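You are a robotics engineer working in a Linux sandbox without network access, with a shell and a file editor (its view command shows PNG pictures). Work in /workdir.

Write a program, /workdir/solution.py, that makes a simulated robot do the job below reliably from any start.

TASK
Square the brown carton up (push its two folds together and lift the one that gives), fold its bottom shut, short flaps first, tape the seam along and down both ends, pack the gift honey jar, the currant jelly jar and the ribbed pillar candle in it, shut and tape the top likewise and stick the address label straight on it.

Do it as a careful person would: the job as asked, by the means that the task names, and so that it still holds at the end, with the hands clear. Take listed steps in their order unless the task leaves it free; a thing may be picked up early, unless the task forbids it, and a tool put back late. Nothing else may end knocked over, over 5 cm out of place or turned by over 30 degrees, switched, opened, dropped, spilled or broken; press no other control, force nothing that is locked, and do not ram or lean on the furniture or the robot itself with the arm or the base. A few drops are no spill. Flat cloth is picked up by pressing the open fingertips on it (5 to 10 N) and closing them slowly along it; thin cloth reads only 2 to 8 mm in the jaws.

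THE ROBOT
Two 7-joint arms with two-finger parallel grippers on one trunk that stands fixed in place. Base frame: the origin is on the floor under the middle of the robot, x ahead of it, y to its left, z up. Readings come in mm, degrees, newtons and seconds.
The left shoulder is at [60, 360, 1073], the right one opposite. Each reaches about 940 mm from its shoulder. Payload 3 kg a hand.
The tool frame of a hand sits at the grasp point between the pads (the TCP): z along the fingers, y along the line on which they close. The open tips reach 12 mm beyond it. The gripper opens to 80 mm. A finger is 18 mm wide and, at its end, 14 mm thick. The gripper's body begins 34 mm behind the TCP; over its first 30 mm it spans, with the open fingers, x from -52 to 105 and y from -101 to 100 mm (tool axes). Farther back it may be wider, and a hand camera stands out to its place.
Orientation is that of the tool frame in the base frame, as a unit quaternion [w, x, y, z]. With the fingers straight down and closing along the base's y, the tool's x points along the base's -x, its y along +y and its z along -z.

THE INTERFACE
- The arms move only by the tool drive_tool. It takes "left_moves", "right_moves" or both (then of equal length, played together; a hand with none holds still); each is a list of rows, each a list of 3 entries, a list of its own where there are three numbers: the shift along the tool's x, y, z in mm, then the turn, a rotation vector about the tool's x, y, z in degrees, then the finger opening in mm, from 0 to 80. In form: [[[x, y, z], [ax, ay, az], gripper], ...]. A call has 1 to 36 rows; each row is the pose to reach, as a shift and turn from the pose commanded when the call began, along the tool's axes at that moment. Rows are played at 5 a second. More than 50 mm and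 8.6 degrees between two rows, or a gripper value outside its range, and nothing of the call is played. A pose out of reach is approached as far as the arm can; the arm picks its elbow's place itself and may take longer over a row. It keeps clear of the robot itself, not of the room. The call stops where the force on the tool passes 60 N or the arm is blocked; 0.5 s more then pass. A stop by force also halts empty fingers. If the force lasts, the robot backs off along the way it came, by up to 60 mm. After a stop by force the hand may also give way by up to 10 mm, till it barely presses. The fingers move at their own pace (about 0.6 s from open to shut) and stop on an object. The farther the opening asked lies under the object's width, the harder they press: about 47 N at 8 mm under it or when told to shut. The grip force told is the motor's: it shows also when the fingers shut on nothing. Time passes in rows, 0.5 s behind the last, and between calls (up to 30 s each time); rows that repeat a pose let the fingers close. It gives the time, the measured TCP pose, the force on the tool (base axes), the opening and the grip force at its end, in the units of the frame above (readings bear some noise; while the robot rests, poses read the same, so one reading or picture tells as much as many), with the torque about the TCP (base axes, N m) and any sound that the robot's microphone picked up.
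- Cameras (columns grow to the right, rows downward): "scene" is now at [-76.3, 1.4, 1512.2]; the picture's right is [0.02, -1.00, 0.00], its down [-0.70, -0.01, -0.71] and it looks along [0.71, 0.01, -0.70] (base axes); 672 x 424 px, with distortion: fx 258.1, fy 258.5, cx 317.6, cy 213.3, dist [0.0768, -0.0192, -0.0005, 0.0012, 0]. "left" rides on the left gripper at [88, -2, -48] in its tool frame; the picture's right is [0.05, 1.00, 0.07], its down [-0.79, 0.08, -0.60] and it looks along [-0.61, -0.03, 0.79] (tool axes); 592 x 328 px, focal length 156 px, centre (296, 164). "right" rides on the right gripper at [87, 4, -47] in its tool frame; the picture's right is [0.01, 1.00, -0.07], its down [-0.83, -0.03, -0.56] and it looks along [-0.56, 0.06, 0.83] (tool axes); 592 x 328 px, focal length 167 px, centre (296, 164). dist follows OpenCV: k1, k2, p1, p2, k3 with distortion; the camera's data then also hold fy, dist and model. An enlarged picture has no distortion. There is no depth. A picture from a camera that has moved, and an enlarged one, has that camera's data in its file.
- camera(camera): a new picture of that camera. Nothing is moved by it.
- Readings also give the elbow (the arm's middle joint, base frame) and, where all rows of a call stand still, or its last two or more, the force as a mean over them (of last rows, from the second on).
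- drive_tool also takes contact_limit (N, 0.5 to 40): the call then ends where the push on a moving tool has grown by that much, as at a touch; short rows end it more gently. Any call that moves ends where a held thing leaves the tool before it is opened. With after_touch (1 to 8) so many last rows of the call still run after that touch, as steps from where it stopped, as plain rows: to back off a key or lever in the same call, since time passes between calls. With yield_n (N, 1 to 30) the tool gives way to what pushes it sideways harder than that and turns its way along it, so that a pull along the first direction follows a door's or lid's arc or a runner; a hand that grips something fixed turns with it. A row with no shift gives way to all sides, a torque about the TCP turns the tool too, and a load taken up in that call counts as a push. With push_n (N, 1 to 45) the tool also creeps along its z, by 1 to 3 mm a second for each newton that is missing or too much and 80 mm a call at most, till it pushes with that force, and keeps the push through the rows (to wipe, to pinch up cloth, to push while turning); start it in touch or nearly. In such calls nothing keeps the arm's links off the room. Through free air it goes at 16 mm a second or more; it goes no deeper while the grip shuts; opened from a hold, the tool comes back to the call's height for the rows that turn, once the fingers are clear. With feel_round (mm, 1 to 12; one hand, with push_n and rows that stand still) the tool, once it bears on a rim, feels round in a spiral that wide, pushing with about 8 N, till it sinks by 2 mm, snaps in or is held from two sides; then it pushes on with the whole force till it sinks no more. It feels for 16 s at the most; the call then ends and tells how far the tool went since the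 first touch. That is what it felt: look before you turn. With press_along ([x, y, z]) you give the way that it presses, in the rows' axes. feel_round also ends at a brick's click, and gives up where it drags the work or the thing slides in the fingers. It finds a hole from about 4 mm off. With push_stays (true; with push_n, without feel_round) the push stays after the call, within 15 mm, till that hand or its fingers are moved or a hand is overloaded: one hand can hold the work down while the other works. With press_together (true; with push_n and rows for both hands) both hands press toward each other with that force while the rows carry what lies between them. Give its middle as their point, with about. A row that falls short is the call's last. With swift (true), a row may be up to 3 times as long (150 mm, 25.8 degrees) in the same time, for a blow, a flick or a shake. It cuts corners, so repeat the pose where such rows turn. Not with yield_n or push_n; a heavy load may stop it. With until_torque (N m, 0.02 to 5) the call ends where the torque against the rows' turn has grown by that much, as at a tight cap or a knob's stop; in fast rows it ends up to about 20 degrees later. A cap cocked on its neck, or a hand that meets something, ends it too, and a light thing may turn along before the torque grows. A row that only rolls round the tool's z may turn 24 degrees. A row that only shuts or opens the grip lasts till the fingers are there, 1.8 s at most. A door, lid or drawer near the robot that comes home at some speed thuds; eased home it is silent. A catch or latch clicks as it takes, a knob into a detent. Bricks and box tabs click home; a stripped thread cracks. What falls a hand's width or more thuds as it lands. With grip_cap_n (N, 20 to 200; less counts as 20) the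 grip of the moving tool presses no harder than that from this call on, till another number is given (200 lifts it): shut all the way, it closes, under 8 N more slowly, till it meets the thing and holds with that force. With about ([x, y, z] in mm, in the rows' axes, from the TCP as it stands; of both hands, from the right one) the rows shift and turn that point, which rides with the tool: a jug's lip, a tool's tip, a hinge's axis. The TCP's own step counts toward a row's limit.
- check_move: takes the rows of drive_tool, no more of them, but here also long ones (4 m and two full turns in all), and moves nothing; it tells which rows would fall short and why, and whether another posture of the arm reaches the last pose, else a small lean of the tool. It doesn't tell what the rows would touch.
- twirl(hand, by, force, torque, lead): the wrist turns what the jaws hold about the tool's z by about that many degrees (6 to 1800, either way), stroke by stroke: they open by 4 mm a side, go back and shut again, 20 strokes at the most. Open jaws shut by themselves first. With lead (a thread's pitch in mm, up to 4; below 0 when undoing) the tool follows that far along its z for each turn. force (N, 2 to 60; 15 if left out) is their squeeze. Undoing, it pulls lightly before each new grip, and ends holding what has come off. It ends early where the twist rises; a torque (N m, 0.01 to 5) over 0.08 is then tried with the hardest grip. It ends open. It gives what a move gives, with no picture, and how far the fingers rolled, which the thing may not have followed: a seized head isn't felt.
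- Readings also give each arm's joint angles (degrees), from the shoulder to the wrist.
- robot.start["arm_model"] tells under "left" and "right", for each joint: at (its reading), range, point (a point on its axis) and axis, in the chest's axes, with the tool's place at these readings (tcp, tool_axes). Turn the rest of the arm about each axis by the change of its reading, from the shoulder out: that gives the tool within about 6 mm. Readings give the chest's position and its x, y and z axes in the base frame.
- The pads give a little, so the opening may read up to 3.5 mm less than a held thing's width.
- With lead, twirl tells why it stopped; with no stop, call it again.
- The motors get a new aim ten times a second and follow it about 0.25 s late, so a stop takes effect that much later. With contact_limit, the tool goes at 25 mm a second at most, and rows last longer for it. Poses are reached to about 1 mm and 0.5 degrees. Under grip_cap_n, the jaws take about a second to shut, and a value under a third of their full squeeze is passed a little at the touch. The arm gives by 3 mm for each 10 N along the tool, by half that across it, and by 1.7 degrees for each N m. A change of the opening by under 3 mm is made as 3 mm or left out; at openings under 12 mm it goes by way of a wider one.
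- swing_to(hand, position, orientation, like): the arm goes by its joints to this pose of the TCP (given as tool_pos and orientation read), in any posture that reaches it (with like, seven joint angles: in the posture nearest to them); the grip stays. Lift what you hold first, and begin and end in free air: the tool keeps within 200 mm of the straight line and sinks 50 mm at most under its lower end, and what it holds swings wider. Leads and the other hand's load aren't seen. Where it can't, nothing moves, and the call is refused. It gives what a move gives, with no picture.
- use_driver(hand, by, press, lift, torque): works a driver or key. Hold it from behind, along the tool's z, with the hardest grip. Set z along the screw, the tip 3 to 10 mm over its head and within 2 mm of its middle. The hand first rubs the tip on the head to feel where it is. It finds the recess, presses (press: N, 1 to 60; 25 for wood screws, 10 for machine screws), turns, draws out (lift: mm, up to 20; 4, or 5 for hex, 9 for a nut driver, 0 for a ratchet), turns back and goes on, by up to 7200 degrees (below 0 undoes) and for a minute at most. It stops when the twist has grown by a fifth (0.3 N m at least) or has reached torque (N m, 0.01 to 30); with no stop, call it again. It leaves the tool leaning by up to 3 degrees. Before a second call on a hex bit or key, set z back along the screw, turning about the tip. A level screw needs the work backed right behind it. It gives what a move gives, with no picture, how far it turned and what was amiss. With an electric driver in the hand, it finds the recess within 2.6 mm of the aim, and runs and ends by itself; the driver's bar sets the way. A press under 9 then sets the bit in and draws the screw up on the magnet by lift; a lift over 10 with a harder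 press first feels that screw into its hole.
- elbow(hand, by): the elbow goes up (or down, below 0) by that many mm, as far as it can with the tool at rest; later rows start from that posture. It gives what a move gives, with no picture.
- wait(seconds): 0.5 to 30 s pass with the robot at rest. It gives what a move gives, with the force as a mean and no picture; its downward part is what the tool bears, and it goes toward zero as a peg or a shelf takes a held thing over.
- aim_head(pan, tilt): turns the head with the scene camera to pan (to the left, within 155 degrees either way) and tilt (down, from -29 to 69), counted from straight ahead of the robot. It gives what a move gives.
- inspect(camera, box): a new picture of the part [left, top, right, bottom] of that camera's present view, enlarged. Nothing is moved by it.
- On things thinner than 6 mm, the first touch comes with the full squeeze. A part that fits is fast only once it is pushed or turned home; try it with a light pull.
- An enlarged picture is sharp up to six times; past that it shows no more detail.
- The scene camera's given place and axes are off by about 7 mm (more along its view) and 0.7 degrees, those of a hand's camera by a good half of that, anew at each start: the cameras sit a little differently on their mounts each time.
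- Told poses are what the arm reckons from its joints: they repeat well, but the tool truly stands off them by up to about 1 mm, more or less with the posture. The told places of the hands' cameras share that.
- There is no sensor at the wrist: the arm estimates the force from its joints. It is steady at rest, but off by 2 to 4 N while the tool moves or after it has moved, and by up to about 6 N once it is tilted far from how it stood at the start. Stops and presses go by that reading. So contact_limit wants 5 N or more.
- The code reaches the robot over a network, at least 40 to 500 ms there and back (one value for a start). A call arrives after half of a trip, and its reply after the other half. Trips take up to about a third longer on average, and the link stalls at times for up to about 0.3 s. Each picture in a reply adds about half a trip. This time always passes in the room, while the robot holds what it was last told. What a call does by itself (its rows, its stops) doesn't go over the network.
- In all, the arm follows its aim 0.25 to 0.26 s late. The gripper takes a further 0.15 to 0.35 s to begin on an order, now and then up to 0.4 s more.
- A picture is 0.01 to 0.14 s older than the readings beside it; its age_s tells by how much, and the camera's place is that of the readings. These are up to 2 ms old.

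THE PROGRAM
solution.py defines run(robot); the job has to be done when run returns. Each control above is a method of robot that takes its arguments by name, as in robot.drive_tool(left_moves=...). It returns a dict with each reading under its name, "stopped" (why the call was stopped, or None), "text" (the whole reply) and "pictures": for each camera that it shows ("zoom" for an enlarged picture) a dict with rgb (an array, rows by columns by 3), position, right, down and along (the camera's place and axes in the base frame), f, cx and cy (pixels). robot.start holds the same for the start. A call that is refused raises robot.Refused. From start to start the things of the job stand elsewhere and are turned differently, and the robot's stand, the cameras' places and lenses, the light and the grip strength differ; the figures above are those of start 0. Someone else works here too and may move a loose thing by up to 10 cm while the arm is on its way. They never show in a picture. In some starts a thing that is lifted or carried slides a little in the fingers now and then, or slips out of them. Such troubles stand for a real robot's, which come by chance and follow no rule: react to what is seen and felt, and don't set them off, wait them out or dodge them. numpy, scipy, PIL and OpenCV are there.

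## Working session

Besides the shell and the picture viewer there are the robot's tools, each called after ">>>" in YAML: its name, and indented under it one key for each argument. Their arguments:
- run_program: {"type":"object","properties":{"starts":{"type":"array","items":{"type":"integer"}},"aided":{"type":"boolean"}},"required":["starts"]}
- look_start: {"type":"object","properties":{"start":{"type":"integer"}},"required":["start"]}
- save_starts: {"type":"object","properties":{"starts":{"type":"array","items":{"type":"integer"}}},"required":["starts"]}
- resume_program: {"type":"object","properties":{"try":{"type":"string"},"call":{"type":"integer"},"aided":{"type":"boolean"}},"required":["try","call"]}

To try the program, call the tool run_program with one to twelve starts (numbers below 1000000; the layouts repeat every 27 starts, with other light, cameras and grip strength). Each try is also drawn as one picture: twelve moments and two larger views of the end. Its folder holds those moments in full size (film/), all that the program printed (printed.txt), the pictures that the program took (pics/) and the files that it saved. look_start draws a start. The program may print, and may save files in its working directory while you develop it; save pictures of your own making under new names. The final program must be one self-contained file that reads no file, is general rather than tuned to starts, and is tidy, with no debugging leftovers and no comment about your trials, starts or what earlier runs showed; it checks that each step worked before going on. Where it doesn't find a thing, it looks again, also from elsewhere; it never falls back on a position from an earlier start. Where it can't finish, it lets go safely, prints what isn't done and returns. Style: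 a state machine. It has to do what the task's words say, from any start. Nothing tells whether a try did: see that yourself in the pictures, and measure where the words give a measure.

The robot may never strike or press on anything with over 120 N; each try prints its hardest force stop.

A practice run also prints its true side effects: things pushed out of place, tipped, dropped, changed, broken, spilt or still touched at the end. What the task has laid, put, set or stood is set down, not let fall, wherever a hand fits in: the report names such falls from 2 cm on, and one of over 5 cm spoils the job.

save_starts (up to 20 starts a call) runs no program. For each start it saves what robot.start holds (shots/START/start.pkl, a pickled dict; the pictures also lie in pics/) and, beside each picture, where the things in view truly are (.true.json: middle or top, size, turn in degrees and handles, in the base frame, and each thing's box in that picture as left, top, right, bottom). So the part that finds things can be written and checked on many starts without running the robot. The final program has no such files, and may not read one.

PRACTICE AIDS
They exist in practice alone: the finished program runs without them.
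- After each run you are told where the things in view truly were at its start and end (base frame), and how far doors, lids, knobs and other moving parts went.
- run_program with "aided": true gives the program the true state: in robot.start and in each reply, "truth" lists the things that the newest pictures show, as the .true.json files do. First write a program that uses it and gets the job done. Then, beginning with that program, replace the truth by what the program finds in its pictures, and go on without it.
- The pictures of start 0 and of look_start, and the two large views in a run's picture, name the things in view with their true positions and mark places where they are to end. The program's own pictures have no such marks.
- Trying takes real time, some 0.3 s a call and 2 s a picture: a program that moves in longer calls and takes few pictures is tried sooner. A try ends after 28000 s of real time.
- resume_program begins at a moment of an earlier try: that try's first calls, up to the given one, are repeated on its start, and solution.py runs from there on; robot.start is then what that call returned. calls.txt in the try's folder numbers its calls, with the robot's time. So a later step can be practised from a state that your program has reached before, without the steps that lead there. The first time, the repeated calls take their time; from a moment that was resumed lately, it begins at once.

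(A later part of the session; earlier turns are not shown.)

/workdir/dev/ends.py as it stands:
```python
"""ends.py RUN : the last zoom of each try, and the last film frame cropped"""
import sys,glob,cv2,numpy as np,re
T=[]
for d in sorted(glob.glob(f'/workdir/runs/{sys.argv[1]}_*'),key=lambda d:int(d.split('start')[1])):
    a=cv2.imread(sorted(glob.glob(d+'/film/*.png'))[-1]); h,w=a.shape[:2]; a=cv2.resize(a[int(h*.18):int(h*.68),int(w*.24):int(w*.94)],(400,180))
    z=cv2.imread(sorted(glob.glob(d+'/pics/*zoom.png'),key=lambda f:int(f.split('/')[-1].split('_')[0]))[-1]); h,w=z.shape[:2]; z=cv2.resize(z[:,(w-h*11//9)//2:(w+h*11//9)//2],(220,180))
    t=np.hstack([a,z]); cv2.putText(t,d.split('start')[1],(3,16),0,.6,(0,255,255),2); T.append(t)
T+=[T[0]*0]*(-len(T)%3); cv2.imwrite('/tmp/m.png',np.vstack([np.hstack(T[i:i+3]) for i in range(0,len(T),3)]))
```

>>> run_program:
  starts: [108713,581914,162857,234768,457338,206846,11678,769110,395710,399154,329558,608045]

```text
start 108713: the program ran to its end; ended at 1224 s after 584 calls; force stops 0; side effects: none; picture: runs/149_start108713/film.png
truly, at the start (base frame, mm): brown carton middle [670.0, -159.0, 732.0], turned -75.0 degrees; gift honey jar middle [650.0, 47.0, 765.0], turned 156.0 degrees; brown carton inside top [629.0, -169.0, 814.0], turned -75.0 degrees; currant jelly jar middle [648.0, 228.0, 765.0], turned 170.0 degrees; ribbed pillar candle middle [624.0, 122.0, 760.0], turned 68.0 degrees; address label middle [855.0, 105.0, 806.0], turned -114.0 degrees; parcel string ball middle [716.0, 402.0, 760.0], turned -100.0 degrees; brown carton left bottom flap middle [580.0, -151.0, 739.0], turned to 0.0 degrees (shut 90.0, open 0.0); brown carton front bottom flap middle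 [584.0, -181.0, 732.0], turned to 0.0 degrees (shut 90.0, open 0.0); brown carton back bottom flap middle [625.0, -336.0, 742.0], turned to 0.0 degrees (shut 90.0, open 0.0); brown carton left wall middle [662.0, -130.0, 739.0], turned to 2.0 degrees (shut 90.0, open 0.0); brown carton back wall middle [711.0, -313.0, 742.0], turned to 178.0 degrees (shut 90.0, open 0.0); label feeder middle [879.0, 94.0, 768.0], turned -114.0 degrees; brown carton left top flap middle [745.0, -108.0, 739.0], turned to 0.0 degrees (shut 90.0, open 0.0); brown carton front top flap middle [756.0, -136.0, 732.0], turned to 0.0 degrees (shut 90.0, open 0.0); brown carton back top flap middle [796.0, -291.0, 742.0], turned to 0.0 degrees (shut 90.0, open 0.0)
truly, at the end (base frame, mm): brown carton middle [709.0, -80.0, 780.0], turned -30.0 degrees; gift honey jar middle [707.0, -182.0, 772.0], turned -28.0 degrees; brown carton inside top [669.0, -152.0, 738.0], turned -30.0 degrees; currant jelly jar middle [627.0, -138.0, 772.0], turned 167.0 degrees; ribbed pillar candle middle [688.0, -120.0, 764.0], turned 66.0 degrees; address label middle [684.0, -115.0, 830.0], turned -119.0 degrees
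truly, parts that move: brown carton left bottom flap turns from 90 (shut) to 0 (open) degrees: 0 at the start, -0.7 to 114 on the way, 89.7 at the end; brown carton front bottom flap turns from 90 (shut) to 0 (open) degrees: 0 at the start, -133.8 to 90.3 on the way, 90 at the end; brown carton back bottom flap turns from 90 (shut) to 0 (open) degrees: 0 at the start, -5.6 to 90.3 on the way, 90 at the end; brown carton left wall turns from 90 (shut) to 0 (open) degrees: 2 at the start, 2 to 135 on the way, 88.4 at the end; brown carton back wall turns from 90 (shut) to 0 (open) degrees: 178 at the start, 45 to 178 on the way, 91.6 at the end; brown carton left top flap turns from 90 (shut) to 0 (open) degrees: 0 at the start, -41.1 to 101 on the way, 89.9 at the end; brown carton front top flap turns from 90 (shut) to 0 (open) degrees: 0 at the start, -98.2 to 90.3 on the way, 90.2 at the end; brown carton back top flap turns from 90 (shut) to 0 (open) degrees: 0 at the start, -136.2 to 90.3 on the way, 90.1 at the end
The parcel is ready.

start 581914: the program ran to its end; ended at 1498 s after 615 calls; force stops 0; side effects: none; picture: runs/149_start581914/film.png
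truly, at the start (base frame, mm): brown carton middle [751.0, -97.0, 741.0], turned -85.0 degrees; gift honey jar middle [816.0, 256.0, 775.0], turned 81.0 degrees; brown carton inside top [709.0, -101.0, 823.0], turned -85.0 degrees; currant jelly jar middle [730.0, 107.0, 775.0], turned -149.0 degrees; ribbed pillar candle middle [603.0, 277.0, 770.0], turned 88.0 degrees; address label middle [827.0, 146.0, 815.0], turned -86.0 degrees; brown carton back bottom flap middle [676.0, -264.0, 751.0], turned to 0.0 degrees (shut 90.0, open 0.0); brown carton front bottom flap middle [662.0, -105.0, 741.0], turned to 0.0 degrees (shut 90.0, open 0.0); brown carton left bottom flap middle [663.0, -75.0, 748.0], turned to 0.0 degrees (shut 90.0, open 0.0); brown carton right bottom flap middle [682.0, -294.0, 744.0], turned to -0.0 degrees (shut 90.0, open 0.0); brown carton back wall middle [764.0, -257.0, 751.0], turned to 178.0 degrees (shut 90.0, open 0.0); brown carton left wall middle [748.0, -67.0, 748.0], turned to 2.0 degrees (shut 90.0, open 0.0); parcel string ball middle [783.0, 366.0, 770.0], turned -69.0 degrees; brown carton back top flap middle [853.0, -249.0, 751.0], turned to 0.0 degrees (shut 90.0, open 0.0)
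truly, at the end (base frame, mm): brown carton middle [728.0, -80.0, 790.0], turned -29.0 degrees; gift honey jar middle [729.0, -182.0, 782.0], turned -100.0 degrees; brown carton inside top [688.0, -151.0, 747.0], turned -29.0 degrees; currant jelly jar middle [648.0, -138.0, 782.0], turned -150.0 degrees; ribbed pillar candle middle [708.0, -119.0, 773.0], turned 87.0 degrees; address label middle [702.0, -117.0, 840.0], turned -119.0 degrees
truly, parts that move: brown carton back bottom flap turns from 90 (shut) to 0 (open) degrees: 0 at the start, -3.6 to 90.3 on the way, 90 at the end; brown carton front bottom flap turns from 90 (shut) to 0 (open) degrees: 0 at the start, -132.9 to 90.3 on the way, 90 at the end; brown carton left bottom flap turns from 90 (shut) to 0 (open) degrees: 0 at the start, -1.2 to 114.9 on the way, 89.7 at the end; brown carton right bottom flap turns from 90 (shut) to 0 (open) degrees: -0 at the start, -0 to 112.4 on the way, 89.7 at the end; brown carton back wall turns from 90 (shut) to 0 (open) degrees: 178 at the start, 45 to 178 on the way, 91.7 at the end; brown carton left wall turns from 90 (shut) to 0 (open) degrees: 2 at the start, 2 to 135 on the way, 88.3 at the end; brown carton back top flap turns from 90 (shut) to 0 (open) degrees: 0 at the start, -132.5 to 90.3 on the way, 90.1 at the end; brown carton left top flap turns from 90 (shut) to 0 (open) degrees: 0 at the start, -41.2 to 101 on the way, 89.9 at the end
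The parcel is ready.

start 162857: the program ran to its end; ended at 1773 s after 696 calls; force stops 0; side effects: none; picture: runs/149_start162857/film.png
truly, at the start (base frame, mm): brown carton middle [696.0, -221.0, 748.0], turned -71.0 degrees; gift honey jar middle [787.0, 144.0, 781.0], turned 169.0 degrees; brown carton inside top [656.0, -235.0, 830.0], turned -71.0 degrees; currant jelly jar middle [650.0, 179.0, 781.0], turned -1.0 degrees; ribbed pillar candle middle [661.0, -42.0, 776.0], turned -127.0 degrees; address label middle [818.0, 25.0, 822.0], turned -94.0 degrees; brown carton back bottom flap middle [664.0, -402.0, 758.0], turned to 0.0 degrees (shut 90.0, open 0.0); brown carton front bottom flap middle [612.0, -251.0, 748.0], turned to 0.0 degrees (shut 90.0, open 0.0); brown carton left bottom flap middle [606.0, -221.0, 755.0], turned to 0.0 degrees (shut 90.0, open 0.0); brown carton back wall middle [748.0, -372.0, 758.0], turned to 178.0 degrees (shut 90.0, open 0.0); brown carton left wall middle [686.0, -193.0, 755.0], turned to 2.0 degrees (shut 90.0, open 0.0); parcel string ball middle [762.0, 296.0, 777.0], turned -113.0 degrees; red tape gun middle [770.0, -557.0, 775.0], turned 24.0 degrees; brown carton back top flap middle [832.0, -343.0, 758.0], turned to 0.0 degrees (shut 90.0, open 0.0); brown carton front top flap middle [780.0, -192.0, 748.0], turned to 0.0 degrees (shut 90.0, open 0.0); brown carton left top flap middle [766.0, -165.0, 755.0], turned to 0.0 degrees (shut 90.0, open 0.0)
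truly, at the end (base frame, mm): brown carton middle [720.0, -78.0, 796.0], turned -30.0 degrees; gift honey jar middle [713.0, -180.0, 789.0], turned -21.0 degrees; brown carton inside top [679.0, -149.0, 754.0], turned -30.0 degrees; currant jelly jar middle [636.0, -137.0, 789.0], turned -10.0 degrees; ribbed pillar candle middle [701.0, -112.0, 780.0], turned -90.0 degrees; address label middle [689.0, -116.0, 846.0], turned -120.0 degrees
truly, parts that move: brown carton back bottom flap turns from 90 (shut) to 0 (open) degrees: 0 at the start, -3.4 to 90.3 on the way, 90 at the end; brown carton front bottom flap turns from 90 (shut) to 0 (open) degrees: 0 at the start, -135.6 to 90.3 on the way, 90 at the end; brown carton left bottom flap turns from 90 (shut) to 0 (open) degrees: 0 at the start, -0.8 to 114.6 on the way, 89.7 at the end; brown carton back wall turns from 90 (shut) to 0 (open) degrees: 178 at the start, 45 to 178 on the way, 91.7 at the end; brown carton left wall turns from 90 (shut) to 0 (open) degrees: 2 at the start, 2 to 135 on the way, 88.3 at the end; brown carton back top flap turns from 90 (shut) to 0 (open) degrees: 0 at the start, -132.2 to 90.3 on the way, 90.1 at the end; brown carton front top flap turns from 90 (shut) to 0 (open) degrees: 0 at the start, -97 to 90.3 on the way, 90.2 at the end; brown carton left top flap turns from 90 (shut) to 0 (open) degrees: 0 at the start, -33.7 to 101 on the way, 89.9 at the end
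Trouble in fetch_gun: stopped in row 7 (right hand): the held thing left the tool; the commanded pose is now the measured one
Trouble in return_gun: stopped in row 18 (right hand): the held thing left the tool; the commanded pose is now the measured one
Trouble in fetch_gun: stopped in row 24 (right hand): the held thing left the tool; the commanded pose is now the measured one
Trouble in return_gun: stopped in row 15 (right hand): the held thing left the tool; the commanded pose is now the measured one
The parcel is ready.

start 234768: the program ran to its end; ended at 1281 s after 593 calls; force stops 0; side effects: none; picture: runs/149_start234768/film.png
truly, at the start (base frame, mm): brown carton middle [680.0, -236.0, 741.0], turned -79.0 degrees; gift honey jar middle [690.0, -37.0, 774.0], turned 170.0 degrees; brown carton inside top [639.0, -245.0, 823.0], turned -79.0 degrees; currant jelly jar middle [639.0, 101.0, 774.0], turned -45.0 degrees; ribbed pillar candle middle [598.0, 13.0, 769.0], turned 45.0 degrees; address label middle [861.0, -31.0, 815.0], turned -98.0 degrees; brown carton left bottom flap middle [591.0, -224.0, 748.0], turned to 0.0 degrees (shut 90.0, open 0.0); brown carton front bottom flap middle [593.0, -254.0, 741.0], turned to 0.0 degrees (shut 90.0, open 0.0); brown carton back bottom flap middle [625.0, -411.0, 751.0], turned to 0.0 degrees (shut 90.0, open 0.0); brown carton left wall middle [674.0, -207.0, 748.0], turned to 2.0 degrees (shut 90.0, open 0.0); brown carton back wall middle [712.0, -393.0, 751.0], turned to 178.0 degrees (shut 90.0, open 0.0); brown carton left top flap middle [757.0, -190.0, 748.0], turned to 0.0 degrees (shut 90.0, open 0.0); brown carton front top flap middle [767.0, -219.0,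 741.0], turned to 0.0 degrees (shut 90.0, open 0.0); brown carton back top flap middle [799.0, -375.0, 751.0], turned to 0.0 degrees (shut 90.0, open 0.0)
truly, at the end (base frame, mm): brown carton middle [712.0, -80.0, 789.0], turned -30.0 degrees; gift honey jar middle [629.0, -137.0, 782.0], turned 160.0 degrees; brown carton inside top [671.0, -151.0, 747.0], turned -30.0 degrees; currant jelly jar middle [710.0, -183.0, 782.0], turned -55.0 degrees; ribbed pillar candle middle [691.0, -116.0, 773.0], turned 80.0 degrees; address label middle [688.0, -116.0, 839.0], turned -120.0 degrees
truly, parts that move: brown carton left bottom flap turns from 90 (shut) to 0 (open) degrees: 0 at the start, 0 to 118.3 on the way, 89.7 at the end; brown carton front bottom flap turns from 90 (shut) to 0 (open) degrees: 0 at the start, -135.8 to 90.3 on the way, 90 at the end; brown carton back bottom flap turns from 90 (shut) to 0 (open) degrees: 0 at the start, -4.7 to 90.3 on the way, 90 at the end; brown carton left wall turns from 90 (shut) to 0 (open) degrees: 2 at the start, 2 to 135 on the way, 88.3 at the end; brown carton back wall turns from 90 (shut) to 0 (open) degrees: 178 at the start, 45 to 178 on the way, 91.7 at the end; brown carton left top flap turns from 90 (shut) to 0 (open) degrees: 0 at the start, -31.4 to 101 on the way, 89.9 at the end; brown carton front top flap turns from 90 (shut) to 0 (open) degrees: 0 at the start, -97.7 to 90.3 on the way, 90.2 at the end; brown carton back top flap turns from 90 (shut) to 0 (open) degrees: 0 at the start, -134.4 to 90.3 on the way, 90.1 at the end
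The parcel is ready.

start 457338: the program ran to its end; ended at 1219 s after 589 calls; force stops 0; side effects: none; picture: runs/149_start457338/film.png
truly, at the start (base frame, mm): brown carton middle [629.0, -263.0, 749.0], turned -63.0 degrees; gift honey jar middle [785.0, 79.0, 782.0], turned -113.0 degrees; brown carton inside top [591.0, -281.0, 831.0], turned -63.0 degrees; currant jelly jar middle [586.0, -28.0, 782.0], turned 139.0 degrees; ribbed pillar candle middle [683.0, 98.0, 777.0], turned 156.0 degrees; address label middle [793.0, -45.0, 822.0], turned -93.0 degrees; brown carton left bottom flap middle [539.0, -274.0, 756.0], turned to 0.0 degrees (shut 90.0, open 0.0); brown carton front bottom flap middle [549.0, -302.0, 749.0], turned to 0.0 degrees (shut 90.0, open 0.0); brown carton left wall middle [615.0, -236.0, 756.0], turned to 2.0 degrees (shut 90.0, open 0.0); parcel string ball middle [728.0, 262.0, 777.0], turned -65.0 degrees; brown carton back bottom flap middle [621.0, -445.0, 759.0], turned to 0.0 degrees (shut 90.0, open 0.0); brown carton left top flap middle [691.0, -198.0, 756.0], turned to 0.0 degrees (shut 90.0, open 0.0); brown carton front top flap middle [708.0, -223.0, 749.0], turned to 0.0 degrees (shut 90.0, open 0.0); brown carton back wall middle [700.0, -406.0, 759.0], turned to 178.0 degrees (shut 90.0, open 0.0); brown carton back top flap middle [780.0, -366.0, 759.0], turned to 0.0 degrees (shut 90.0, open 0.0); label feeder middle [819.0, -46.0, 785.0], turned -93.0 degrees
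truly, at the end (base frame, mm): brown carton middle [692.0, -142.0, 797.0], turned -29.0 degrees; gift honey jar middle [611.0, -199.0, 789.0], turned 156.0 degrees; brown carton inside top [652.0, -213.0, 755.0], turned -29.0 degrees; currant jelly jar middle [694.0, -244.0, 789.0], turned 138.0 degrees; ribbed pillar candle middle [673.0, -178.0, 781.0], turned 155.0 degrees; address label middle [667.0, -179.0, 847.0], turned -119.0 degrees
truly, parts that move: brown carton left bottom flap turns from 90 (shut) to 0 (open) degrees: 0 at the start, -0.4 to 115.6 on the way, 89.7 at the end; brown carton front bottom flap turns from 90 (shut) to 0 (open) degrees: 0 at the start, -133.9 to 90.3 on the way, 90 at the end; brown carton left wall turns from 90 (shut) to 0 (open) degrees: 2 at the start, 2 to 135 on the way, 88.4 at the end; brown carton back bottom flap turns from 90 (shut) to 0 (open) degrees: 0 at the start, -5.5 to 90.3 on the way, 90 at the end; brown carton left top flap turns from 90 (shut) to 0 (open) degrees: 0 at the start, -41.2 to 101 on the way, 89.9 at the end; brown carton front top flap turns from 90 (shut) to 0 (open) degrees: 0 at the start, -99.3 to 90.3 on the way, 90.2 at the end; brown carton back wall turns from 90 (shut) to 0 (open) degrees: 178 at the start, 45 to 178 on the way, 91.6 at the end; brown carton back top flap turns from 90 (shut) to 0 (open) degrees: 0 at the start, -130 to 90.3 on the way, 90.1 at the end
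The parcel is ready.

start 206846: the program ran to its end; ended at 1301 s after 559 calls; force stops 0; side effects: none; picture: runs/149_start206846/film.png
truly, at the start (base frame, mm): gift honey jar middle [715.0, 217.0, 784.0], turned 152.0 degrees; brown carton inside top [698.0, -143.0, 832.0], turned -81.0 degrees; currant jelly jar middle [624.0, 158.0, 784.0], turned 143.0 degrees; ribbed pillar candle middle [646.0, 60.0, 779.0], turned 127.0 degrees; address label middle [863.0, 175.0, 824.0], turned -101.0 degrees; brown carton front bottom flap middle [652.0, -150.0, 751.0], turned to 0.0 degrees (shut 90.0, open 0.0); brown carton left bottom flap middle [651.0, -120.0, 757.0], turned to 0.0 degrees (shut 90.0, open 0.0); brown carton back bottom flap middle [677.0, -308.0, 760.0], turned to 0.0 degrees (shut 90.0, open 0.0); brown carton left wall middle [734.0, -106.0, 757.0], turned to 2.0 degrees (shut 90.0, open 0.0); brown carton back wall middle [765.0, -294.0, 760.0], turned to 178.0 degrees (shut 90.0, open 0.0); brown carton left top flap middle [818.0, -93.0, 757.0], turned to 0.0 degrees (shut 90.0, open 0.0)
truly, at the end (base frame, mm): brown carton middle [710.0, -79.0, 799.0], turned -30.0 degrees; gift honey jar middle [628.0, -136.0, 791.0], turned 151.0 degrees; brown carton inside top [669.0, -150.0, 757.0], turned -30.0 degrees; currant jelly jar middle [708.0, -184.0, 791.0], turned 141.0 degrees; ribbed pillar candle middle [690.0, -118.0, 782.0], turned 126.0 degrees; address label middle [684.0, -114.0, 849.0], turned -120.0 degrees
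truly, parts that move: brown carton front bottom flap turns from 90 (shut) to 0 (open) degrees: 0 at the start, -132.1 to 90.3 on the way, 90 at the end; brown carton left bottom flap turns from 90 (shut) to 0 (open) degrees: 0 at the start, -0.4 to 113.6 on the way, 89.7 at the end; brown carton back bottom flap turns from 90 (shut) to 0 (open) degrees: 0 at the start, -5 to 90.3 on the way, 90 at the end; brown carton left wall turns from 90 (shut) to 0 (open) degrees: 2 at the start, 2 to 135 on the way, 88.1 at the end; brown carton back wall turns from 90 (shut) to 0 (open) degrees: 178 at the start, 45 to 178 on the way, 91.8 at the end; brown carton left top flap turns from 90 (shut) to 0 (open) degrees: 0 at the start, -40.3 to 101 on the way, 89.9 at the end; brown carton right bottom flap turns from 90 (shut) to 0 (open) degrees: -0 at the start, -0 to 113 on the way, 89.7 at the end; brown carton front top flap turns from 90 (shut) to 0 (open) degrees: 0 at the start, -97.7 to 90.3 on the way, 90.3 at the end
The parcel is ready.

start 11678: the program ran to its end; ended at 1644 s after 691 calls; force stops 0; side effects: none; picture: runs/149_start11678/film.png
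truly, at the start (base frame, mm): brown carton middle [738.0, -308.0, 733.0], turned -87.0 degrees; gift honey jar middle [664.0, -61.0, 766.0], turned 17.0 degrees; brown carton inside top [696.0, -310.0, 815.0], turned -87.0 degrees; currant jelly jar middle [886.0, 61.0, 766.0], turned -82.0 degrees; ribbed pillar candle middle [720.0, 119.0, 761.0], turned 103.0 degrees; address label middle [851.0, -83.0, 807.0], turned -108.0 degrees; brown carton front bottom flap middle [650.0, -313.0, 733.0], turned to 0.0 degrees (shut 90.0, open 0.0); brown carton left bottom flap middle [652.0, -282.0, 740.0], turned to 0.0 degrees (shut 90.0, open 0.0); brown carton back bottom flap middle [659.0, -472.0, 743.0], turned to 0.0 degrees (shut 90.0, open 0.0); brown carton left wall middle [736.0, -277.0, 740.0], turned to 2.0 degrees (shut 90.0, open 0.0); brown carton back wall middle [748.0, -467.0, 743.0], turned to 178.0 degrees (shut 90.0, open 0.0); brown carton left top flap middle [821.0, -273.0, 740.0], turned to 0.0 degrees (shut 90.0, open 0.0); brown carton front top flap middle [827.0, -302.0, 733.0], turned to 0.0 degrees (shut 90.0, open 0.0); brown carton back top flap middle [836.0, -462.0, 743.0], turned to 0.0 degrees (shut 90.0, open 0.0); parcel string ball middle [821.0, 262.0, 761.0], turned -94.0 degrees
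truly, at the end (base frame, mm): brown carton middle [712.0, -121.0, 781.0], turned -29.0 degrees; gift honey jar middle [711.0, -221.0, 773.0], turned -165.0 degrees; brown carton inside top [671.0, -192.0, 739.0], turned -29.0 degrees; currant jelly jar middle [628.0, -177.0, 773.0], turned -175.0 degrees; ribbed pillar candle middle [689.0, -157.0, 765.0], turned 102.0 degrees; address label middle [683.0, -155.0, 831.0], turned -119.0 degrees
truly, parts that move: brown carton front bottom flap turns from 90 (shut) to 0 (open) degrees: 0 at the start, -134.7 to 90.3 on the way, 90 at the end; brown carton left bottom flap turns from 90 (shut) to 0 (open) degrees: 0 at the start, -1.2 to 118.4 on the way, 89.7 at the end; brown carton back bottom flap turns from 90 (shut) to 0 (open) degrees: 0 at the start, -6.4 to 90.3 on the way, 90 at the end; brown carton left wall turns from 90 (shut) to 0 (open) degrees: 2 at the start, 2 to 135 on the way, 88.4 at the end; brown carton back wall turns from 90 (shut) to 0 (open) degrees: 178 at the start, 45 to 178 on the way, 91.6 at the end; brown carton left top flap turns from 90 (shut) to 0 (open) degrees: 0 at the start, -39.6 to 101 on the way, 89.9 at the end; brown carton front top flap turns from 90 (shut) to 0 (open) degrees: 0 at the start, -99.5 to 90.3 on the way, 90.2 at the end; brown carton back top flap turns from 90 (shut) to 0 (open) degrees: 0 at the start, -131.5 to 90.3 on the way, 90.1 at the end
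Trouble in fetch_gun: stopped in row 5 (right hand): the held thing left the tool; the commanded pose is now the measured one
Trouble in pack: stopped in row 3 (left hand): the held thing left the tool; the commanded pose is now the measured one
Trouble in pack: the jelly jar does not stand where it was set down
The parcel is ready.

start 769110: the program ran to its end; ended at 1278 s after 555 calls; force stops 0; side effects: none; picture: runs/149_start769110/film.png
truly, at the start (base frame, mm): gift honey jar middle [637.0, 263.0, 771.0], turned 73.0 degrees; brown carton inside top [605.0, -113.0, 820.0], turned -91.0 degrees; currant jelly jar middle [774.0, 178.0, 771.0], turned 115.0 degrees; ribbed pillar candle middle [675.0, 74.0, 766.0], turned 143.0 degrees; address label middle [853.0, 103.0, 811.0], turned -93.0 degrees; brown carton back wall middle [644.0, -274.0, 748.0], turned to 178.0 degrees (shut 90.0, open 0.0); brown carton back bottom flap middle [556.0, -272.0, 748.0], turned to 0.0 degrees (shut 90.0, open 0.0); brown carton back top flap middle [733.0, -276.0, 748.0], turned to 0.0 degrees (shut 90.0, open 0.0); brown carton front bottom flap middle [558.0, -113.0, 738.0], turned to 0.0 degrees (shut 90.0, open 0.0); brown carton left wall middle [648.0, -84.0, 745.0], turned to 2.0 degrees (shut 90.0, open 0.0); brown carton front top flap middle [736.0, -116.0, 738.0], turned to 0.0 degrees (shut 90.0, open 0.0); brown carton left bottom flap middle [563.0, -82.0, 745.0], turned to 0.0 degrees (shut 90.0, open 0.0); brown carton left top flap middle [733.0, -86.0, 745.0], turned to 0.0 degrees (shut 90.0, open 0.0); red tape gun middle [715.0, -551.0, 765.0], turned 26.0 degrees
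truly, at the end (base frame, mm): brown carton middle [722.0, -73.0, 786.0], turned -29.0 degrees; gift honey jar middle [715.0, -180.0, 778.0], turned -112.0 degrees; brown carton inside top [682.0, -144.0, 744.0], turned -29.0 degrees; currant jelly jar middle [639.0, -130.0, 778.0], turned 112.0 degrees; ribbed pillar candle middle [701.0, -114.0, 770.0], turned 141.0 degrees; address label middle [698.0, -110.0, 836.0], turned -119.0 degrees
truly, parts that move: brown carton back wall turns from 90 (shut) to 0 (open) degrees: 178 at the start, 45 to 178 on the way, 91.8 at the end; brown carton back bottom flap turns from 90 (shut) to 0 (open) degrees: 0 at the start, -2.6 to 90.3 on the way, 90 at the end; brown carton back top flap turns from 90 (shut) to 0 (open) degrees: 0 at the start, -134.5 to 90.3 on the way, 90.1 at the end; brown carton front bottom flap turns from 90 (shut) to 0 (open) degrees: 0 at the start, -135.9 to 90.3 on the way, 90 at the end; brown carton left wall turns from 90 (shut) to 0 (open) degrees: 2 at the start, 2 to 135 on the way, 88.2 at the end; brown carton front top flap turns from 90 (shut) to 0 (open) degrees: 0 at the start, -98.9 to 90.3 on the way, 90.2 at the end; brown carton left bottom flap turns from 90 (shut) to 0 (open) degrees: 0 at the start, -1.1 to 116.9 on the way, 89.7 at the end; brown carton left top flap turns from 90 (shut) to 0 (open) degrees: 0 at the start, -41.3 to 101 on the way, 89.9 at the end
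The parcel is ready.

start 395710: the program ran to its end; ended at 1438 s after 586 calls; force stops 0; side effects: none; picture: runs/149_start395710/film.png
truly, at the start (base frame, mm): brown carton middle [688.0, -150.0, 746.0], turned -84.0 degrees; gift honey jar middle [641.0, 241.0, 779.0], turned 21.0 degrees; brown carton inside top [646.0, -155.0, 828.0], turned -84.0 degrees; currant jelly jar middle [572.0, 112.0, 779.0], turned 30.0 degrees; ribbed pillar candle middle [659.0, 75.0, 774.0], turned -4.0 degrees; address label middle [806.0, 36.0, 820.0], turned -96.0 degrees; parcel string ball middle [745.0, 290.0, 775.0], turned -150.0 degrees; brown carton front bottom flap middle [599.0, -160.0, 746.0], turned to 0.0 degrees (shut 90.0, open 0.0); brown carton left bottom flap middle [600.0, -130.0, 753.0], turned to 0.0 degrees (shut 90.0, open 0.0); brown carton back bottom flap middle [617.0, -319.0, 756.0], turned to 0.0 degrees (shut 90.0, open 0.0); label feeder middle [832.0, 33.0, 782.0], turned -96.0 degrees; brown carton left wall middle [684.0, -120.0, 753.0], turned to 2.0 degrees (shut 90.0, open 0.0); brown carton back wall middle [705.0, -309.0, 756.0], turned to 178.0 degrees (shut 90.0, open 0.0); brown carton left top flap middle [769.0, -111.0, 753.0], turned to 0.0 degrees (shut 90.0, open 0.0); brown carton front top flap middle [776.0, -140.0, 746.0], turned to 0.0 degrees (shut 90.0, open 0.0); brown carton back top flap middle [794.0, -299.0, 756.0], turned to 0.0 degrees (shut 90.0, open 0.0)
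truly, at the end (base frame, mm): brown carton middle [710.0, -81.0, 794.0], turned -30.0 degrees; gift honey jar middle [627.0, -139.0, 787.0], turned 19.0 degrees; brown carton inside top [669.0, -152.0, 752.0], turned -30.0 degrees; currant jelly jar middle [709.0, -185.0, 787.0], turned 28.0 degrees; ribbed pillar candle middle [690.0, -121.0, 778.0], turned -5.0 degrees; address label middle [689.0, -121.0, 845.0], turned -119.0 degrees
truly, parts that move: brown carton front bottom flap turns from 90 (shut) to 0 (open) degrees: 0 at the start, -133.2 to 90.3 on the way, 90 at the end; brown carton left bottom flap turns from 90 (shut) to 0 (open) degrees: 0 at the start, -0.3 to 113.7 on the way, 89.7 at the end; brown carton back bottom flap turns from 90 (shut) to 0 (open) degrees: 0 at the start, -4.9 to 90.3 on the way, 90 at the end; brown carton left wall turns from 90 (shut) to 0 (open) degrees: 2 at the start, 2 to 135 on the way, 88.1 at the end; brown carton back wall turns from 90 (shut) to 0 (open) degrees: 178 at the start, 45 to 178 on the way, 91.9 at the end; brown carton left top flap turns from 90 (shut) to 0 (open) degrees: 0 at the start, -40.7 to 100.9 on the way, 89.9 at the end; brown carton front top flap turns from 90 (shut) to 0 (open) degrees: 0 at the start, -98.5 to 90.3 on the way, 90.2 at the end; brown carton back top flap turns from 90 (shut) to 0 (open) degrees: 0 at the start, -131 to 90.3 on the way, 90.1 at the end
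The parcel is ready.

start 399154: the program ran to its end; ended at 1352 s after 635 calls; force stops 0; side effects: none; picture: runs/149_start399154/film.png
truly, at the start (base frame, mm): brown carton middle [724.0, -316.0, 740.0], turned -97.0 degrees; gift honey jar middle [698.0, 105.0, 773.0], turned 61.0 degrees; brown carton inside top [683.0, -311.0, 821.0], turned -97.0 degrees; currant jelly jar middle [591.0, 45.0, 773.0], turned -144.0 degrees; ribbed pillar candle middle [569.0, -91.0, 768.0], turned -152.0 degrees; address label middle [782.0, -66.0, 813.0], turned -80.0 degrees; brown carton back bottom flap middle [616.0, -464.0, 749.0], turned to 0.0 degrees (shut 90.0, open 0.0); brown carton front bottom flap middle [636.0, -305.0, 740.0], turned to 0.0 degrees (shut 90.0, open 0.0); brown carton left bottom flap middle [644.0, -276.0, 746.0], turned to 0.0 degrees (shut 90.0, open 0.0); brown carton right bottom flap middle [616.0, -494.0, 742.0], turned to -0.0 degrees (shut 90.0, open 0.0); label feeder middle [808.0, -62.0, 775.0], turned -80.0 degrees; brown carton back wall middle [704.0, -475.0, 749.0], turned to 178.0 degrees (shut 90.0, open 0.0); parcel string ball middle [845.0, 239.0, 768.0], turned -94.0 degrees; brown carton left wall middle [728.0, -286.0, 746.0], turned to 2.0 degrees (shut 90.0, open 0.0); brown carton back top flap middle [793.0, -486.0, 749.0], turned to 0.0 degrees (shut 90.0, open 0.0); brown carton left top flap middle [812.0, -297.0, 746.0], turned to 0.0 degrees (shut 90.0, open 0.0)
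truly, at the end (base frame, mm): brown carton middle [667.0, -199.0, 788.0], turned -30.0 degrees; gift honey jar middle [583.0, -255.0, 780.0], turned 58.0 degrees; brown carton inside top [626.0, -270.0, 746.0], turned -30.0 degrees; currant jelly jar middle [667.0, -301.0, 780.0], turned -147.0 degrees; ribbed pillar candle middle [647.0, -237.0, 771.0], turned -154.0 degrees; address label middle [641.0, -234.0, 838.0], turned -120.0 degrees
truly, parts that move: brown carton back bottom flap turns from 90 (shut) to 0 (open) degrees: 0 at the start, -6.2 to 90.3 on the way, 90 at the end; brown carton front bottom flap turns from 90 (shut) to 0 (open) degrees: 0 at the start, -134 to 90.3 on the way, 90 at the end; brown carton left bottom flap turns from 90 (shut) to 0 (open) degrees: 0 at the start, -0.2 to 117.1 on the way, 89.7 at the end; brown carton right bottom flap turns from 90 (shut) to 0 (open) degrees: -0 at the start, -0 to 112.5 on the way, 89.7 at the end; brown carton back wall turns from 90 (shut) to 0 (open) degrees: 178 at the start, 45 to 178 on the way, 91.4 at the end; brown carton left wall turns from 90 (shut) to 0 (open) degrees: 2 at the start, 2 to 135 on the way, 88.6 at the end; brown carton back top flap turns from 90 (shut) to 0 (open) degrees: 0 at the start, -131.5 to 90.3 on the way, 90.1 at the end; brown carton left top flap turns from 90 (shut) to 0 (open) degrees: 0 at the start, -40.4 to 101 on the way, 89.9 at the end
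The parcel is ready.

start 329558: the program ran to its end; ended at 1221 s after 584 calls; force stops 0; side effects: none; picture: runs/149_start329558/film.png
truly, at the start (base frame, mm): brown carton middle [768.0, -164.0, 740.0], turned -102.0 degrees; gift honey jar middle [698.0, 276.0, 773.0], turned -157.0 degrees; brown carton inside top [727.0, -155.0, 821.0], turned -102.0 degrees; currant jelly jar middle [675.0, 73.0, 773.0], turned 143.0 degrees; ribbed pillar candle middle [858.0, 214.0, 768.0], turned -48.0 degrees; address label middle [864.0, 41.0, 813.0], turned -89.0 degrees; parcel string ball middle [748.0, 352.0, 768.0], turned -125.0 degrees; brown carton back bottom flap middle [647.0, -302.0, 749.0], turned to 0.0 degrees (shut 90.0, open 0.0); brown carton right bottom flap middle [644.0, -332.0, 742.0], turned to -0.0 degrees (shut 90.0, open 0.0); brown carton back wall middle [734.0, -321.0, 749.0], turned to 178.0 degrees (shut 90.0, open 0.0); brown carton front bottom flap middle [681.0, -145.0, 740.0], turned to 0.0 degrees (shut 90.0, open 0.0); brown carton left bottom flap middle [692.0, -117.0, 746.0], turned to 0.0 degrees (shut 90.0, open 0.0); brown carton left wall middle [775.0, -135.0, 746.0], turned to 2.0 degrees (shut 90.0, open 0.0); brown carton back top flap middle [820.0, -340.0, 749.0], turned to 0.0 degrees (shut 90.0, open 0.0)
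truly, at the end (base frame, mm): brown carton middle [715.0, -77.0, 788.0], turned -30.0 degrees; gift honey jar middle [633.0, -135.0, 780.0], turned -158.0 degrees; brown carton inside top [674.0, -149.0, 746.0], turned -30.0 degrees; currant jelly jar middle [716.0, -179.0, 780.0], turned 143.0 degrees; ribbed pillar candle middle [695.0, -116.0, 771.0], turned -48.0 degrees; address label middle [696.0, -117.0, 838.0], turned -119.0 degrees
truly, parts that move: brown carton back bottom flap turns from 90 (shut) to 0 (open) degrees: 0 at the start, -5 to 90.3 on the way, 90 at the end; brown carton right bottom flap turns from 90 (shut) to 0 (open) degrees: -0 at the start, -0 to 113.8 on the way, 89.7 at the end; brown carton back wall turns from 90 (shut) to 0 (open) degrees: 178 at the start, 45 to 178 on the way, 91.7 at the end; brown carton front bottom flap turns from 90 (shut) to 0 (open) degrees: 0 at the start, -134.8 to 90.3 on the way, 90 at the end; brown carton left bottom flap turns from 90 (shut) to 0 (open) degrees: 0 at the start, -0.5 to 112.6 on the way, 89.7 at the end; brown carton left wall turns from 90 (shut) to 0 (open) degrees: 2 at the start, 2 to 135 on the way, 88.3 at the end; brown carton back top flap turns from 90 (shut) to 0 (open) degrees: 0 at the start, -133.5 to 90.3 on the way, 90.1 at the end; brown carton front top flap turns from 90 (shut) to 0 (open) degrees: 0 at the start, -97.3 to 90.3 on the way, 90.3 at the end
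The parcel is ready.

start 608045: the program ran to its end; ended at 1767 s after 787 calls; force stops 0; side effects: none; picture: runs/149_start608045/film.png
truly, at the start (base frame, mm): gift honey jar middle [814.0, 135.0, 783.0], turned 177.0 degrees; brown carton inside top [729.0, -196.0, 831.0], turned -103.0 degrees; currant jelly jar middle [656.0, 23.0, 783.0], turned 64.0 degrees; ribbed pillar candle middle [703.0, 75.0, 778.0], turned -101.0 degrees; address label middle [830.0, 26.0, 823.0], turned -85.0 degrees; brown carton back bottom flap middle [648.0, -341.0, 759.0], turned to 0.0 degrees (shut 90.0, open 0.0); brown carton right bottom flap middle [645.0, -371.0, 752.0], turned to -0.0 degrees (shut 90.0, open 0.0); brown carton front bottom flap middle [684.0, -185.0, 750.0], turned to 0.0 degrees (shut 90.0, open 0.0); brown carton back wall middle [735.0, -361.0, 759.0], turned to 178.0 degrees (shut 90.0, open 0.0); brown carton left bottom flap middle [694.0, -157.0, 756.0], turned to 0.0 degrees (shut 90.0, open 0.0); parcel string ball middle [796.0, 332.0, 778.0], turned -116.0 degrees; brown carton left wall middle [777.0, -176.0, 756.0], turned to 2.0 degrees (shut 90.0, open 0.0); label feeder middle [856.0, 28.0, 785.0], turned -85.0 degrees; brown carton back top flap middle [822.0, -381.0, 759.0], turned to 0.0 degrees (shut 90.0, open 0.0)
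truly, at the end (base frame, mm): brown carton middle [721.0, -84.0, 798.0], turned -29.0 degrees; gift honey jar middle [637.0, -140.0, 790.0], turned 176.0 degrees; brown carton inside top [680.0, -155.0, 756.0], turned -29.0 degrees; currant jelly jar middle [720.0, -186.0, 790.0], turned 62.0 degrees; ribbed pillar candle middle [701.0, -123.0, 781.0], turned -102.0 degrees; address label middle [830.0, 26.0, 823.0], turned -85.0 degrees
truly, parts that move: brown carton back bottom flap turns from 90 (shut) to 0 (open) degrees: 0 at the start, -2.9 to 90.3 on the way, 90 at the end; brown carton right bottom flap turns from 90 (shut) to 0 (open) degrees: -0 at the start, -0 to 113.3 on the way, 89.7 at the end; brown carton front bottom flap turns from 90 (shut) to 0 (open) degrees: 0 at the start, -135.3 to 90.3 on the way, 90 at the end; brown carton back wall turns from 90 (shut) to 0 (open) degrees: 178 at the start, 45 to 178 on the way, 91.5 at the end; brown carton left bottom flap turns from 90 (shut) to 0 (open) degrees: 0 at the start, -0.4 to 114.9 on the way, 89.7 at the end; brown carton left wall turns from 90 (shut) to 0 (open) degrees: 2 at the start, 2 to 135 on the way, 88.5 at the end; brown carton back top flap turns from 90 (shut) to 0 (open) degrees: 0 at the start, -130.8 to 90.3 on the way, 90.2 at the end; brown carton front top flap turns from 90 (shut) to 0 (open) degrees: 0 at the start, -98.8 to 90.3 on the way, 90.3 at the end
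Trouble in pack: the jelly jar is not in the jaws
Trouble in check_tape: the seam is not taped all along
Trouble in check_tape: the seam is not taped all along
Trouble in check_tape: the seam is not taped all along
Not done: taping its top, labelling
```

```bash
cd /workdir/dev; md5sum ../solution.py; python ends.py 149; cp /tmp/m.png /tmp/ends149.png; ls ../runs/149_start608045/pics | grep png | tail -40 | tr '\n' ' '; sed -n '/def is_shut/,$p' src/45_eyes.py; grep -n -A16 "^def tape_\|^def taped\|^def stripe" src/40_vision.py
```

```text
07fd39bd8c1b398a094f004b34fd580e  ../solution.py
499_zoom.png 503_zoom.png 513_zoom.png 518_zoom.png 550_zoom.png 573_zoom.png 574_zoom.png 575_zoom.png 576_zoom.png 580_zoom.png 586_zoom.png 650_zoom.png 651_zoom.png 652_zoom.png 654_zoom.png 655_zoom.png 659_zoom.png 660_zoom.png 661_zoom.png 668_zoom.png 669_zoom.png 673_zoom.png 679_zoom.png 748_zoom.png 749_zoom.png 750_zoom.png 751_zoom.png 752_zoom.png 756_zoom.png 757_zoom.png 759_zoom.png 766_zoom.png 767_zoom.png 771_zoom.png 777_zoom.png 842_zoom.png 843_zoom.png 844_zoom.png 845_zoom.png 846_zoom.png     def is_shut(self, box):
        """Whether the right long flap, which faces the camera, shows at no open angle."""
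        view, balls, no_shift = self.look(box.at(up=LID), 170), self.arm_balls(), np.zeros((1, 3))
        shapes = [slabs(box, (90, 90, 90, angle), SHUT) for angle in range(-84, 67, 3)]
        return all(support(view, edge_marks(parts[RIGHT_FLAP])[:, FREE_EDGES], parts, balls, no_shift)[0] < 0.65
                   for parts in shapes)

    def seam_is_taped(self, box):
        view = self.look(box.at(up=LID), 140, height=30)
        return shows_tape(view, box, [(along, LID) for along in range(-100, 101, 10)])

    def end_is_taped(self, box, end, camera):
        view = self.look(box.at(end * HALF_LENGTH, 0, 20), 70, camera, 40)
        return shows_tape(view, box, [(end * HALF_LENGTH, LID - down) for down in range(12, 29, 2)])

    def table_edge(self, flat):
        """The table's front edge, as a Box on it whose u points over the table."""
        def change(edge, height):
            line = edge.at(up=height) + np.arange(-450, 450, 10)[:, None] * edge.v
            colour = view.colour(line + depths[:, None, None] * edge.u)
            return contrast(np.median(colour[:-3] - colour[3:], 1), 0, 0.15)

        view, depths, edges = self.overview(), np.arange(0, -230, -2.0), []
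        for yaw in np.arange(-20, 20.1, 0.5):
            edge = Box(flat.at(80) - X * 70, yaw)
            score = change(edge, 0) + change(edge, -TABLE_TOP)
            edges.append((score.max(), Box(edge.at(depths[score.argmax()] - 3), yaw)))
        score, edge = max(edges, key=lambda found: found[0])
        require(score > 0.4, "the table's edge is not to be seen")
        return edge

    def label(self):
        """The address label on its feeder: a light oblong of its size with a dark surround."""
        view, points = self.overview(), grid(BENCH + vec(60, 0, self.table + LABEL_HEIGHT), BENCH_HALF, 2)
        for level in np.arange(4.0, 5.3, 0.2):
            for rough in light_oblongs(view, points, level, 2):
                if lightness_beside(view, rough, -5) > 1.7 * lightness_beside(view, rough, 10):
                    if label := self.label_near(rough):
                        return label
        raise Trouble("the address label is not to be seen")

    def label_near(self, rough, camera=None):
        """The label, if it lies flat near a place."""
        view = self.look(rough.c, 90, camera)
        paper = np.percentile(np.exp(view.colour(grid(rough.c, 30, 2)).min(-1)), 75)
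        level = math.log((paper + lightness_beside(view, rough, 10)) / 2)
        return next(light_oblongs(view, grid(rough.c, 85, 0.5), level, 0.5), None)

    def gun(self, edge):
        """The tape gun; u runs from the handle to the roller. Overturned, it is mirrored: its corner is -90."""
        view, places = self.overview(), self.gun_places(edge, GUN_RED[2])
        rough = self.gun_in(view, places)
        with suppress(Trouble):
            return self.gun_close(self.look(rough.at(-35, 0, 40), 140), rough)
        return self.gun_in(view, places, 0.7)

    def gun_on_edge(self, edge):
        match = partial(match_gun, least=0.4, marks_of=edgewise_marks, point=EDGEWISE_TOP)
        view, places = self.overview(), self.gun_places(edge, EDGEWISE_TOP[2])
        places = places[(vividness(view.colour(places)) > 0.5) & view.shows(places)]
        rough = match(view, places, range(0, 360, 5), (90, -90))
        return match(self.look(rough.at(-60, 0, 50), 160), grid(rough.at(*EDGEWISE_TOP), 24, 2).reshape(-1, 3),
                     rough.yaw + np.arange(-10, 11), [rough.corner])

    def gun_places(self, edge, height):
        places = grid(BENCH + vec(50, -290, self.table + height), (320, 450), 5)
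        return places[(places - edge.c) @ edge.u > 0]

    def gun_near(self, gun, camera):
        view = self.look(gun.at(-35, 0, 40), 200, camera)
        return self.gun_close(view, self.gun_in(view, grid(gun.at(*GUN_RED), 180, 5)))

    def gun_in(self, view, places, least=0.15):
        places = places[is_red(view.colour(places)) & view.shows(places)]
        return match_gun(view, places, range(0, 360, 4), (90, -90), least)

    def gun_close(self, view, rough):
        places = grid(rough.at(*GUN_RED), 12, 0.8).reshape(-1, 3)
        return match_gun(view, places, rough.yaw + np.arange(-7, 7.1, 0.5), [rough.corner], 0.5)

    def gun_slide(self):
        """How far the held gun has slid out along the fingers: the farther, the narrower its handle looks."""
        pose, step = self.bot.pose("right"), 0.25
        face = pose.p + grid(vec(32, 0, -HANDLE_HALF_DEPTH), 16, step) @ pose.R.T
        view = self.look(face.mean((0, 1)), 20, "right", 20)
        widths = [step * np.ptp(np.flatnonzero(row)) for row in is_red(view.colour(face)) if step * row.sum() > 6]
        require(len(widths) > 20, "the gun's handle is not to be seen in the jaws")
        return (face[0, 0] - view.eye) @ pose.R[:, 2] * (HANDLE_WIDTH / np.median(widths) - 1)

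    def string_ball(self, middle):
        """The ball of string, by its round outline and pale brown colour."""
        view = self.look(middle + Z * 35, (230, 340), height=35)
        places, sight = grid(middle + Z * 30, (230, 400), 2).reshape(-1, 3), unit(middle - view.eye)
        rim = ring(range(0, 360, 10)) @ axes(sight, x=Z).T
        colour = view.colour(places[:, None] + rim[::4] * 0.7 * BALL_RADIUS)
        brown = (np.abs(colour @ vec(1, 0, -1) - 0.5) < 0.33) & (colour[..., 0] > np.median(colour[..., 0]))
        places = places[(brown.mean(1) > 0.75) & view.shows(places)]
        require(len(places), "the ball of string is not to be seen")
        score = support(view, np.stack([rim * BALL_RADIUS, np.cross(sight, rim)]), NO_SLABS, NO_BALLS, places)
        require(score.max() > 0.55, "the ball of string is not to be seen")
        return places[score.argmax()]

    def likenesses(self, view, good, middle, half, least):
        """Where things with this good's top stand, within half of a middle that lies on the same level."""
        def tops(around, half, step, least):
            return round_tops(view, grid(around, half, step), good.radius, COLOURED[good], least)

        return [tops(top, 2, 0.5, 0)[0] - Z * good.top for top in tops(middle + Z * good.top, half, 1.5, least)]

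    def good(self, good, middle, half):
        """Where a good stands, within half of a middle."""
        view = self.look(middle + Z * 35, np.maximum(half, 120), height=35)
        for place in self.likenesses(view, good, middle, half, 0.48):
            if has_neck(view, place + Z * good.top) != (good is CANDLE):
                return place
        raise Trouble(f"the {good.name} is not to be seen")

    def good_near(self, good, middle, half, others, camera=None):
        """Where a good stands that was last at middle; others are the places of the other goods."""
        view = self.look(middle + Z * good.top, max(100, half - 25), camera)
        for place in self.likenesses(view, good, middle, 18, 0.3) or self.likenesses(view, good, middle, half, 0.48):
            if all(norm(place - other) > 38 for other in others):
                return place
        raise Trouble(f"the {good.name} is not to be seen where it was")

    def dropped_good(self, good, place, others):
        """A good that may stand or lie near a place: its middle, and the way to its top (the yellower end)."""
        def tried(axis):
            middle = place + Z * (good.top / 2 if axis[2] else good.body)
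            shifts = view.onto(spots, middle[2]) - middle
            marks = good_outline(good, middle, axis, view.eye - shifts.mean(0))
            score = support(view, marks, NO_SLABS, NO_BALLS, shifts)
            return score.max(), middle + shifts[score.argmax()], axis

        view, spots = self.look(place, 190), grid(place + Z * 32, 180, 1.5).reshape(-1, 3)
        balls = np.array([[*other + Z * 35, 38] for other in others]).reshape(-1, 4)
        spots = spots[~hidden(spots, view.eye, NO_SLABS, balls)]
        spots = spots[COLOURED[good](view.colour(spots[:, None] + ring(range(0, 360, 30)) * 20)).mean(1) > 0.15]
        require(len(spots), f"the {good.name} is not to be seen")
        score, middle, axis = max(map(tried, [Z, *ring(range(0, 360, 5))]), key=lambda found: found[0])
        require(score > 0.63, f"the {good.name} is not to be seen, standing or lying")
        girdle = middle + ring(range(-60, 61, 10)) @ axes(axis, x=view.eye - middle).T * good.radius
        ends = view.colour(girdle + np.outer((-0.4, 0.4), axis * good.top)[:, None])
        bottom, top = np.median(np.where(COLOURED[good](ends), hue(ends), -1), 1)
        return middle, -axis if bottom > top and not axis[2] else axis

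    def bare_places(self, view, edge, start, goods):
        """Places with only table or goods all round: no other thing there, nor the table's end, crosses the grain."""
        step = 3
        across = (start - edge.c) @ edge.v + np.arange(0, 800, step)
        points = edge.c + np.arange(6, 330, step)[:, None, None] * edge.u + across[:, None] * edge.v
        colour = ndimage.uniform_filter1d(view.colour(points), 3, 0)
        change = np.roll(colour, 1, 1) - np.roll(colour, -1, 1)
        marked = np.linalg.norm(change, axis=2) > 0.17
        balls = np.array([[*place + Z * up, 36] for place in goods for up in (5, 35, 65)])
        marked &= ~hidden(points.reshape(-1, 3), view.eye, NO_SLABS, balls).reshape(marked.shape)
        marks, _ = ndimage.label(marked, np.ones((3, 3)))
        bare = (~marked | (np.bincount(marks.ravel())[marks] < 12)) & view.shows(points)
        ends = np.linalg.norm(np.median(change * view.shows(points)[..., None], 0), axis=1)
        bare[:, 330 // step + np.argmax(ends[330 // step:-1]):] = False
        free = ndimage.distance_transform_edt(np.pad(bare, 1))[1:-1, 1:-1] * step > 42
        return points[::4, ::4][free[::4, ::4]]
```

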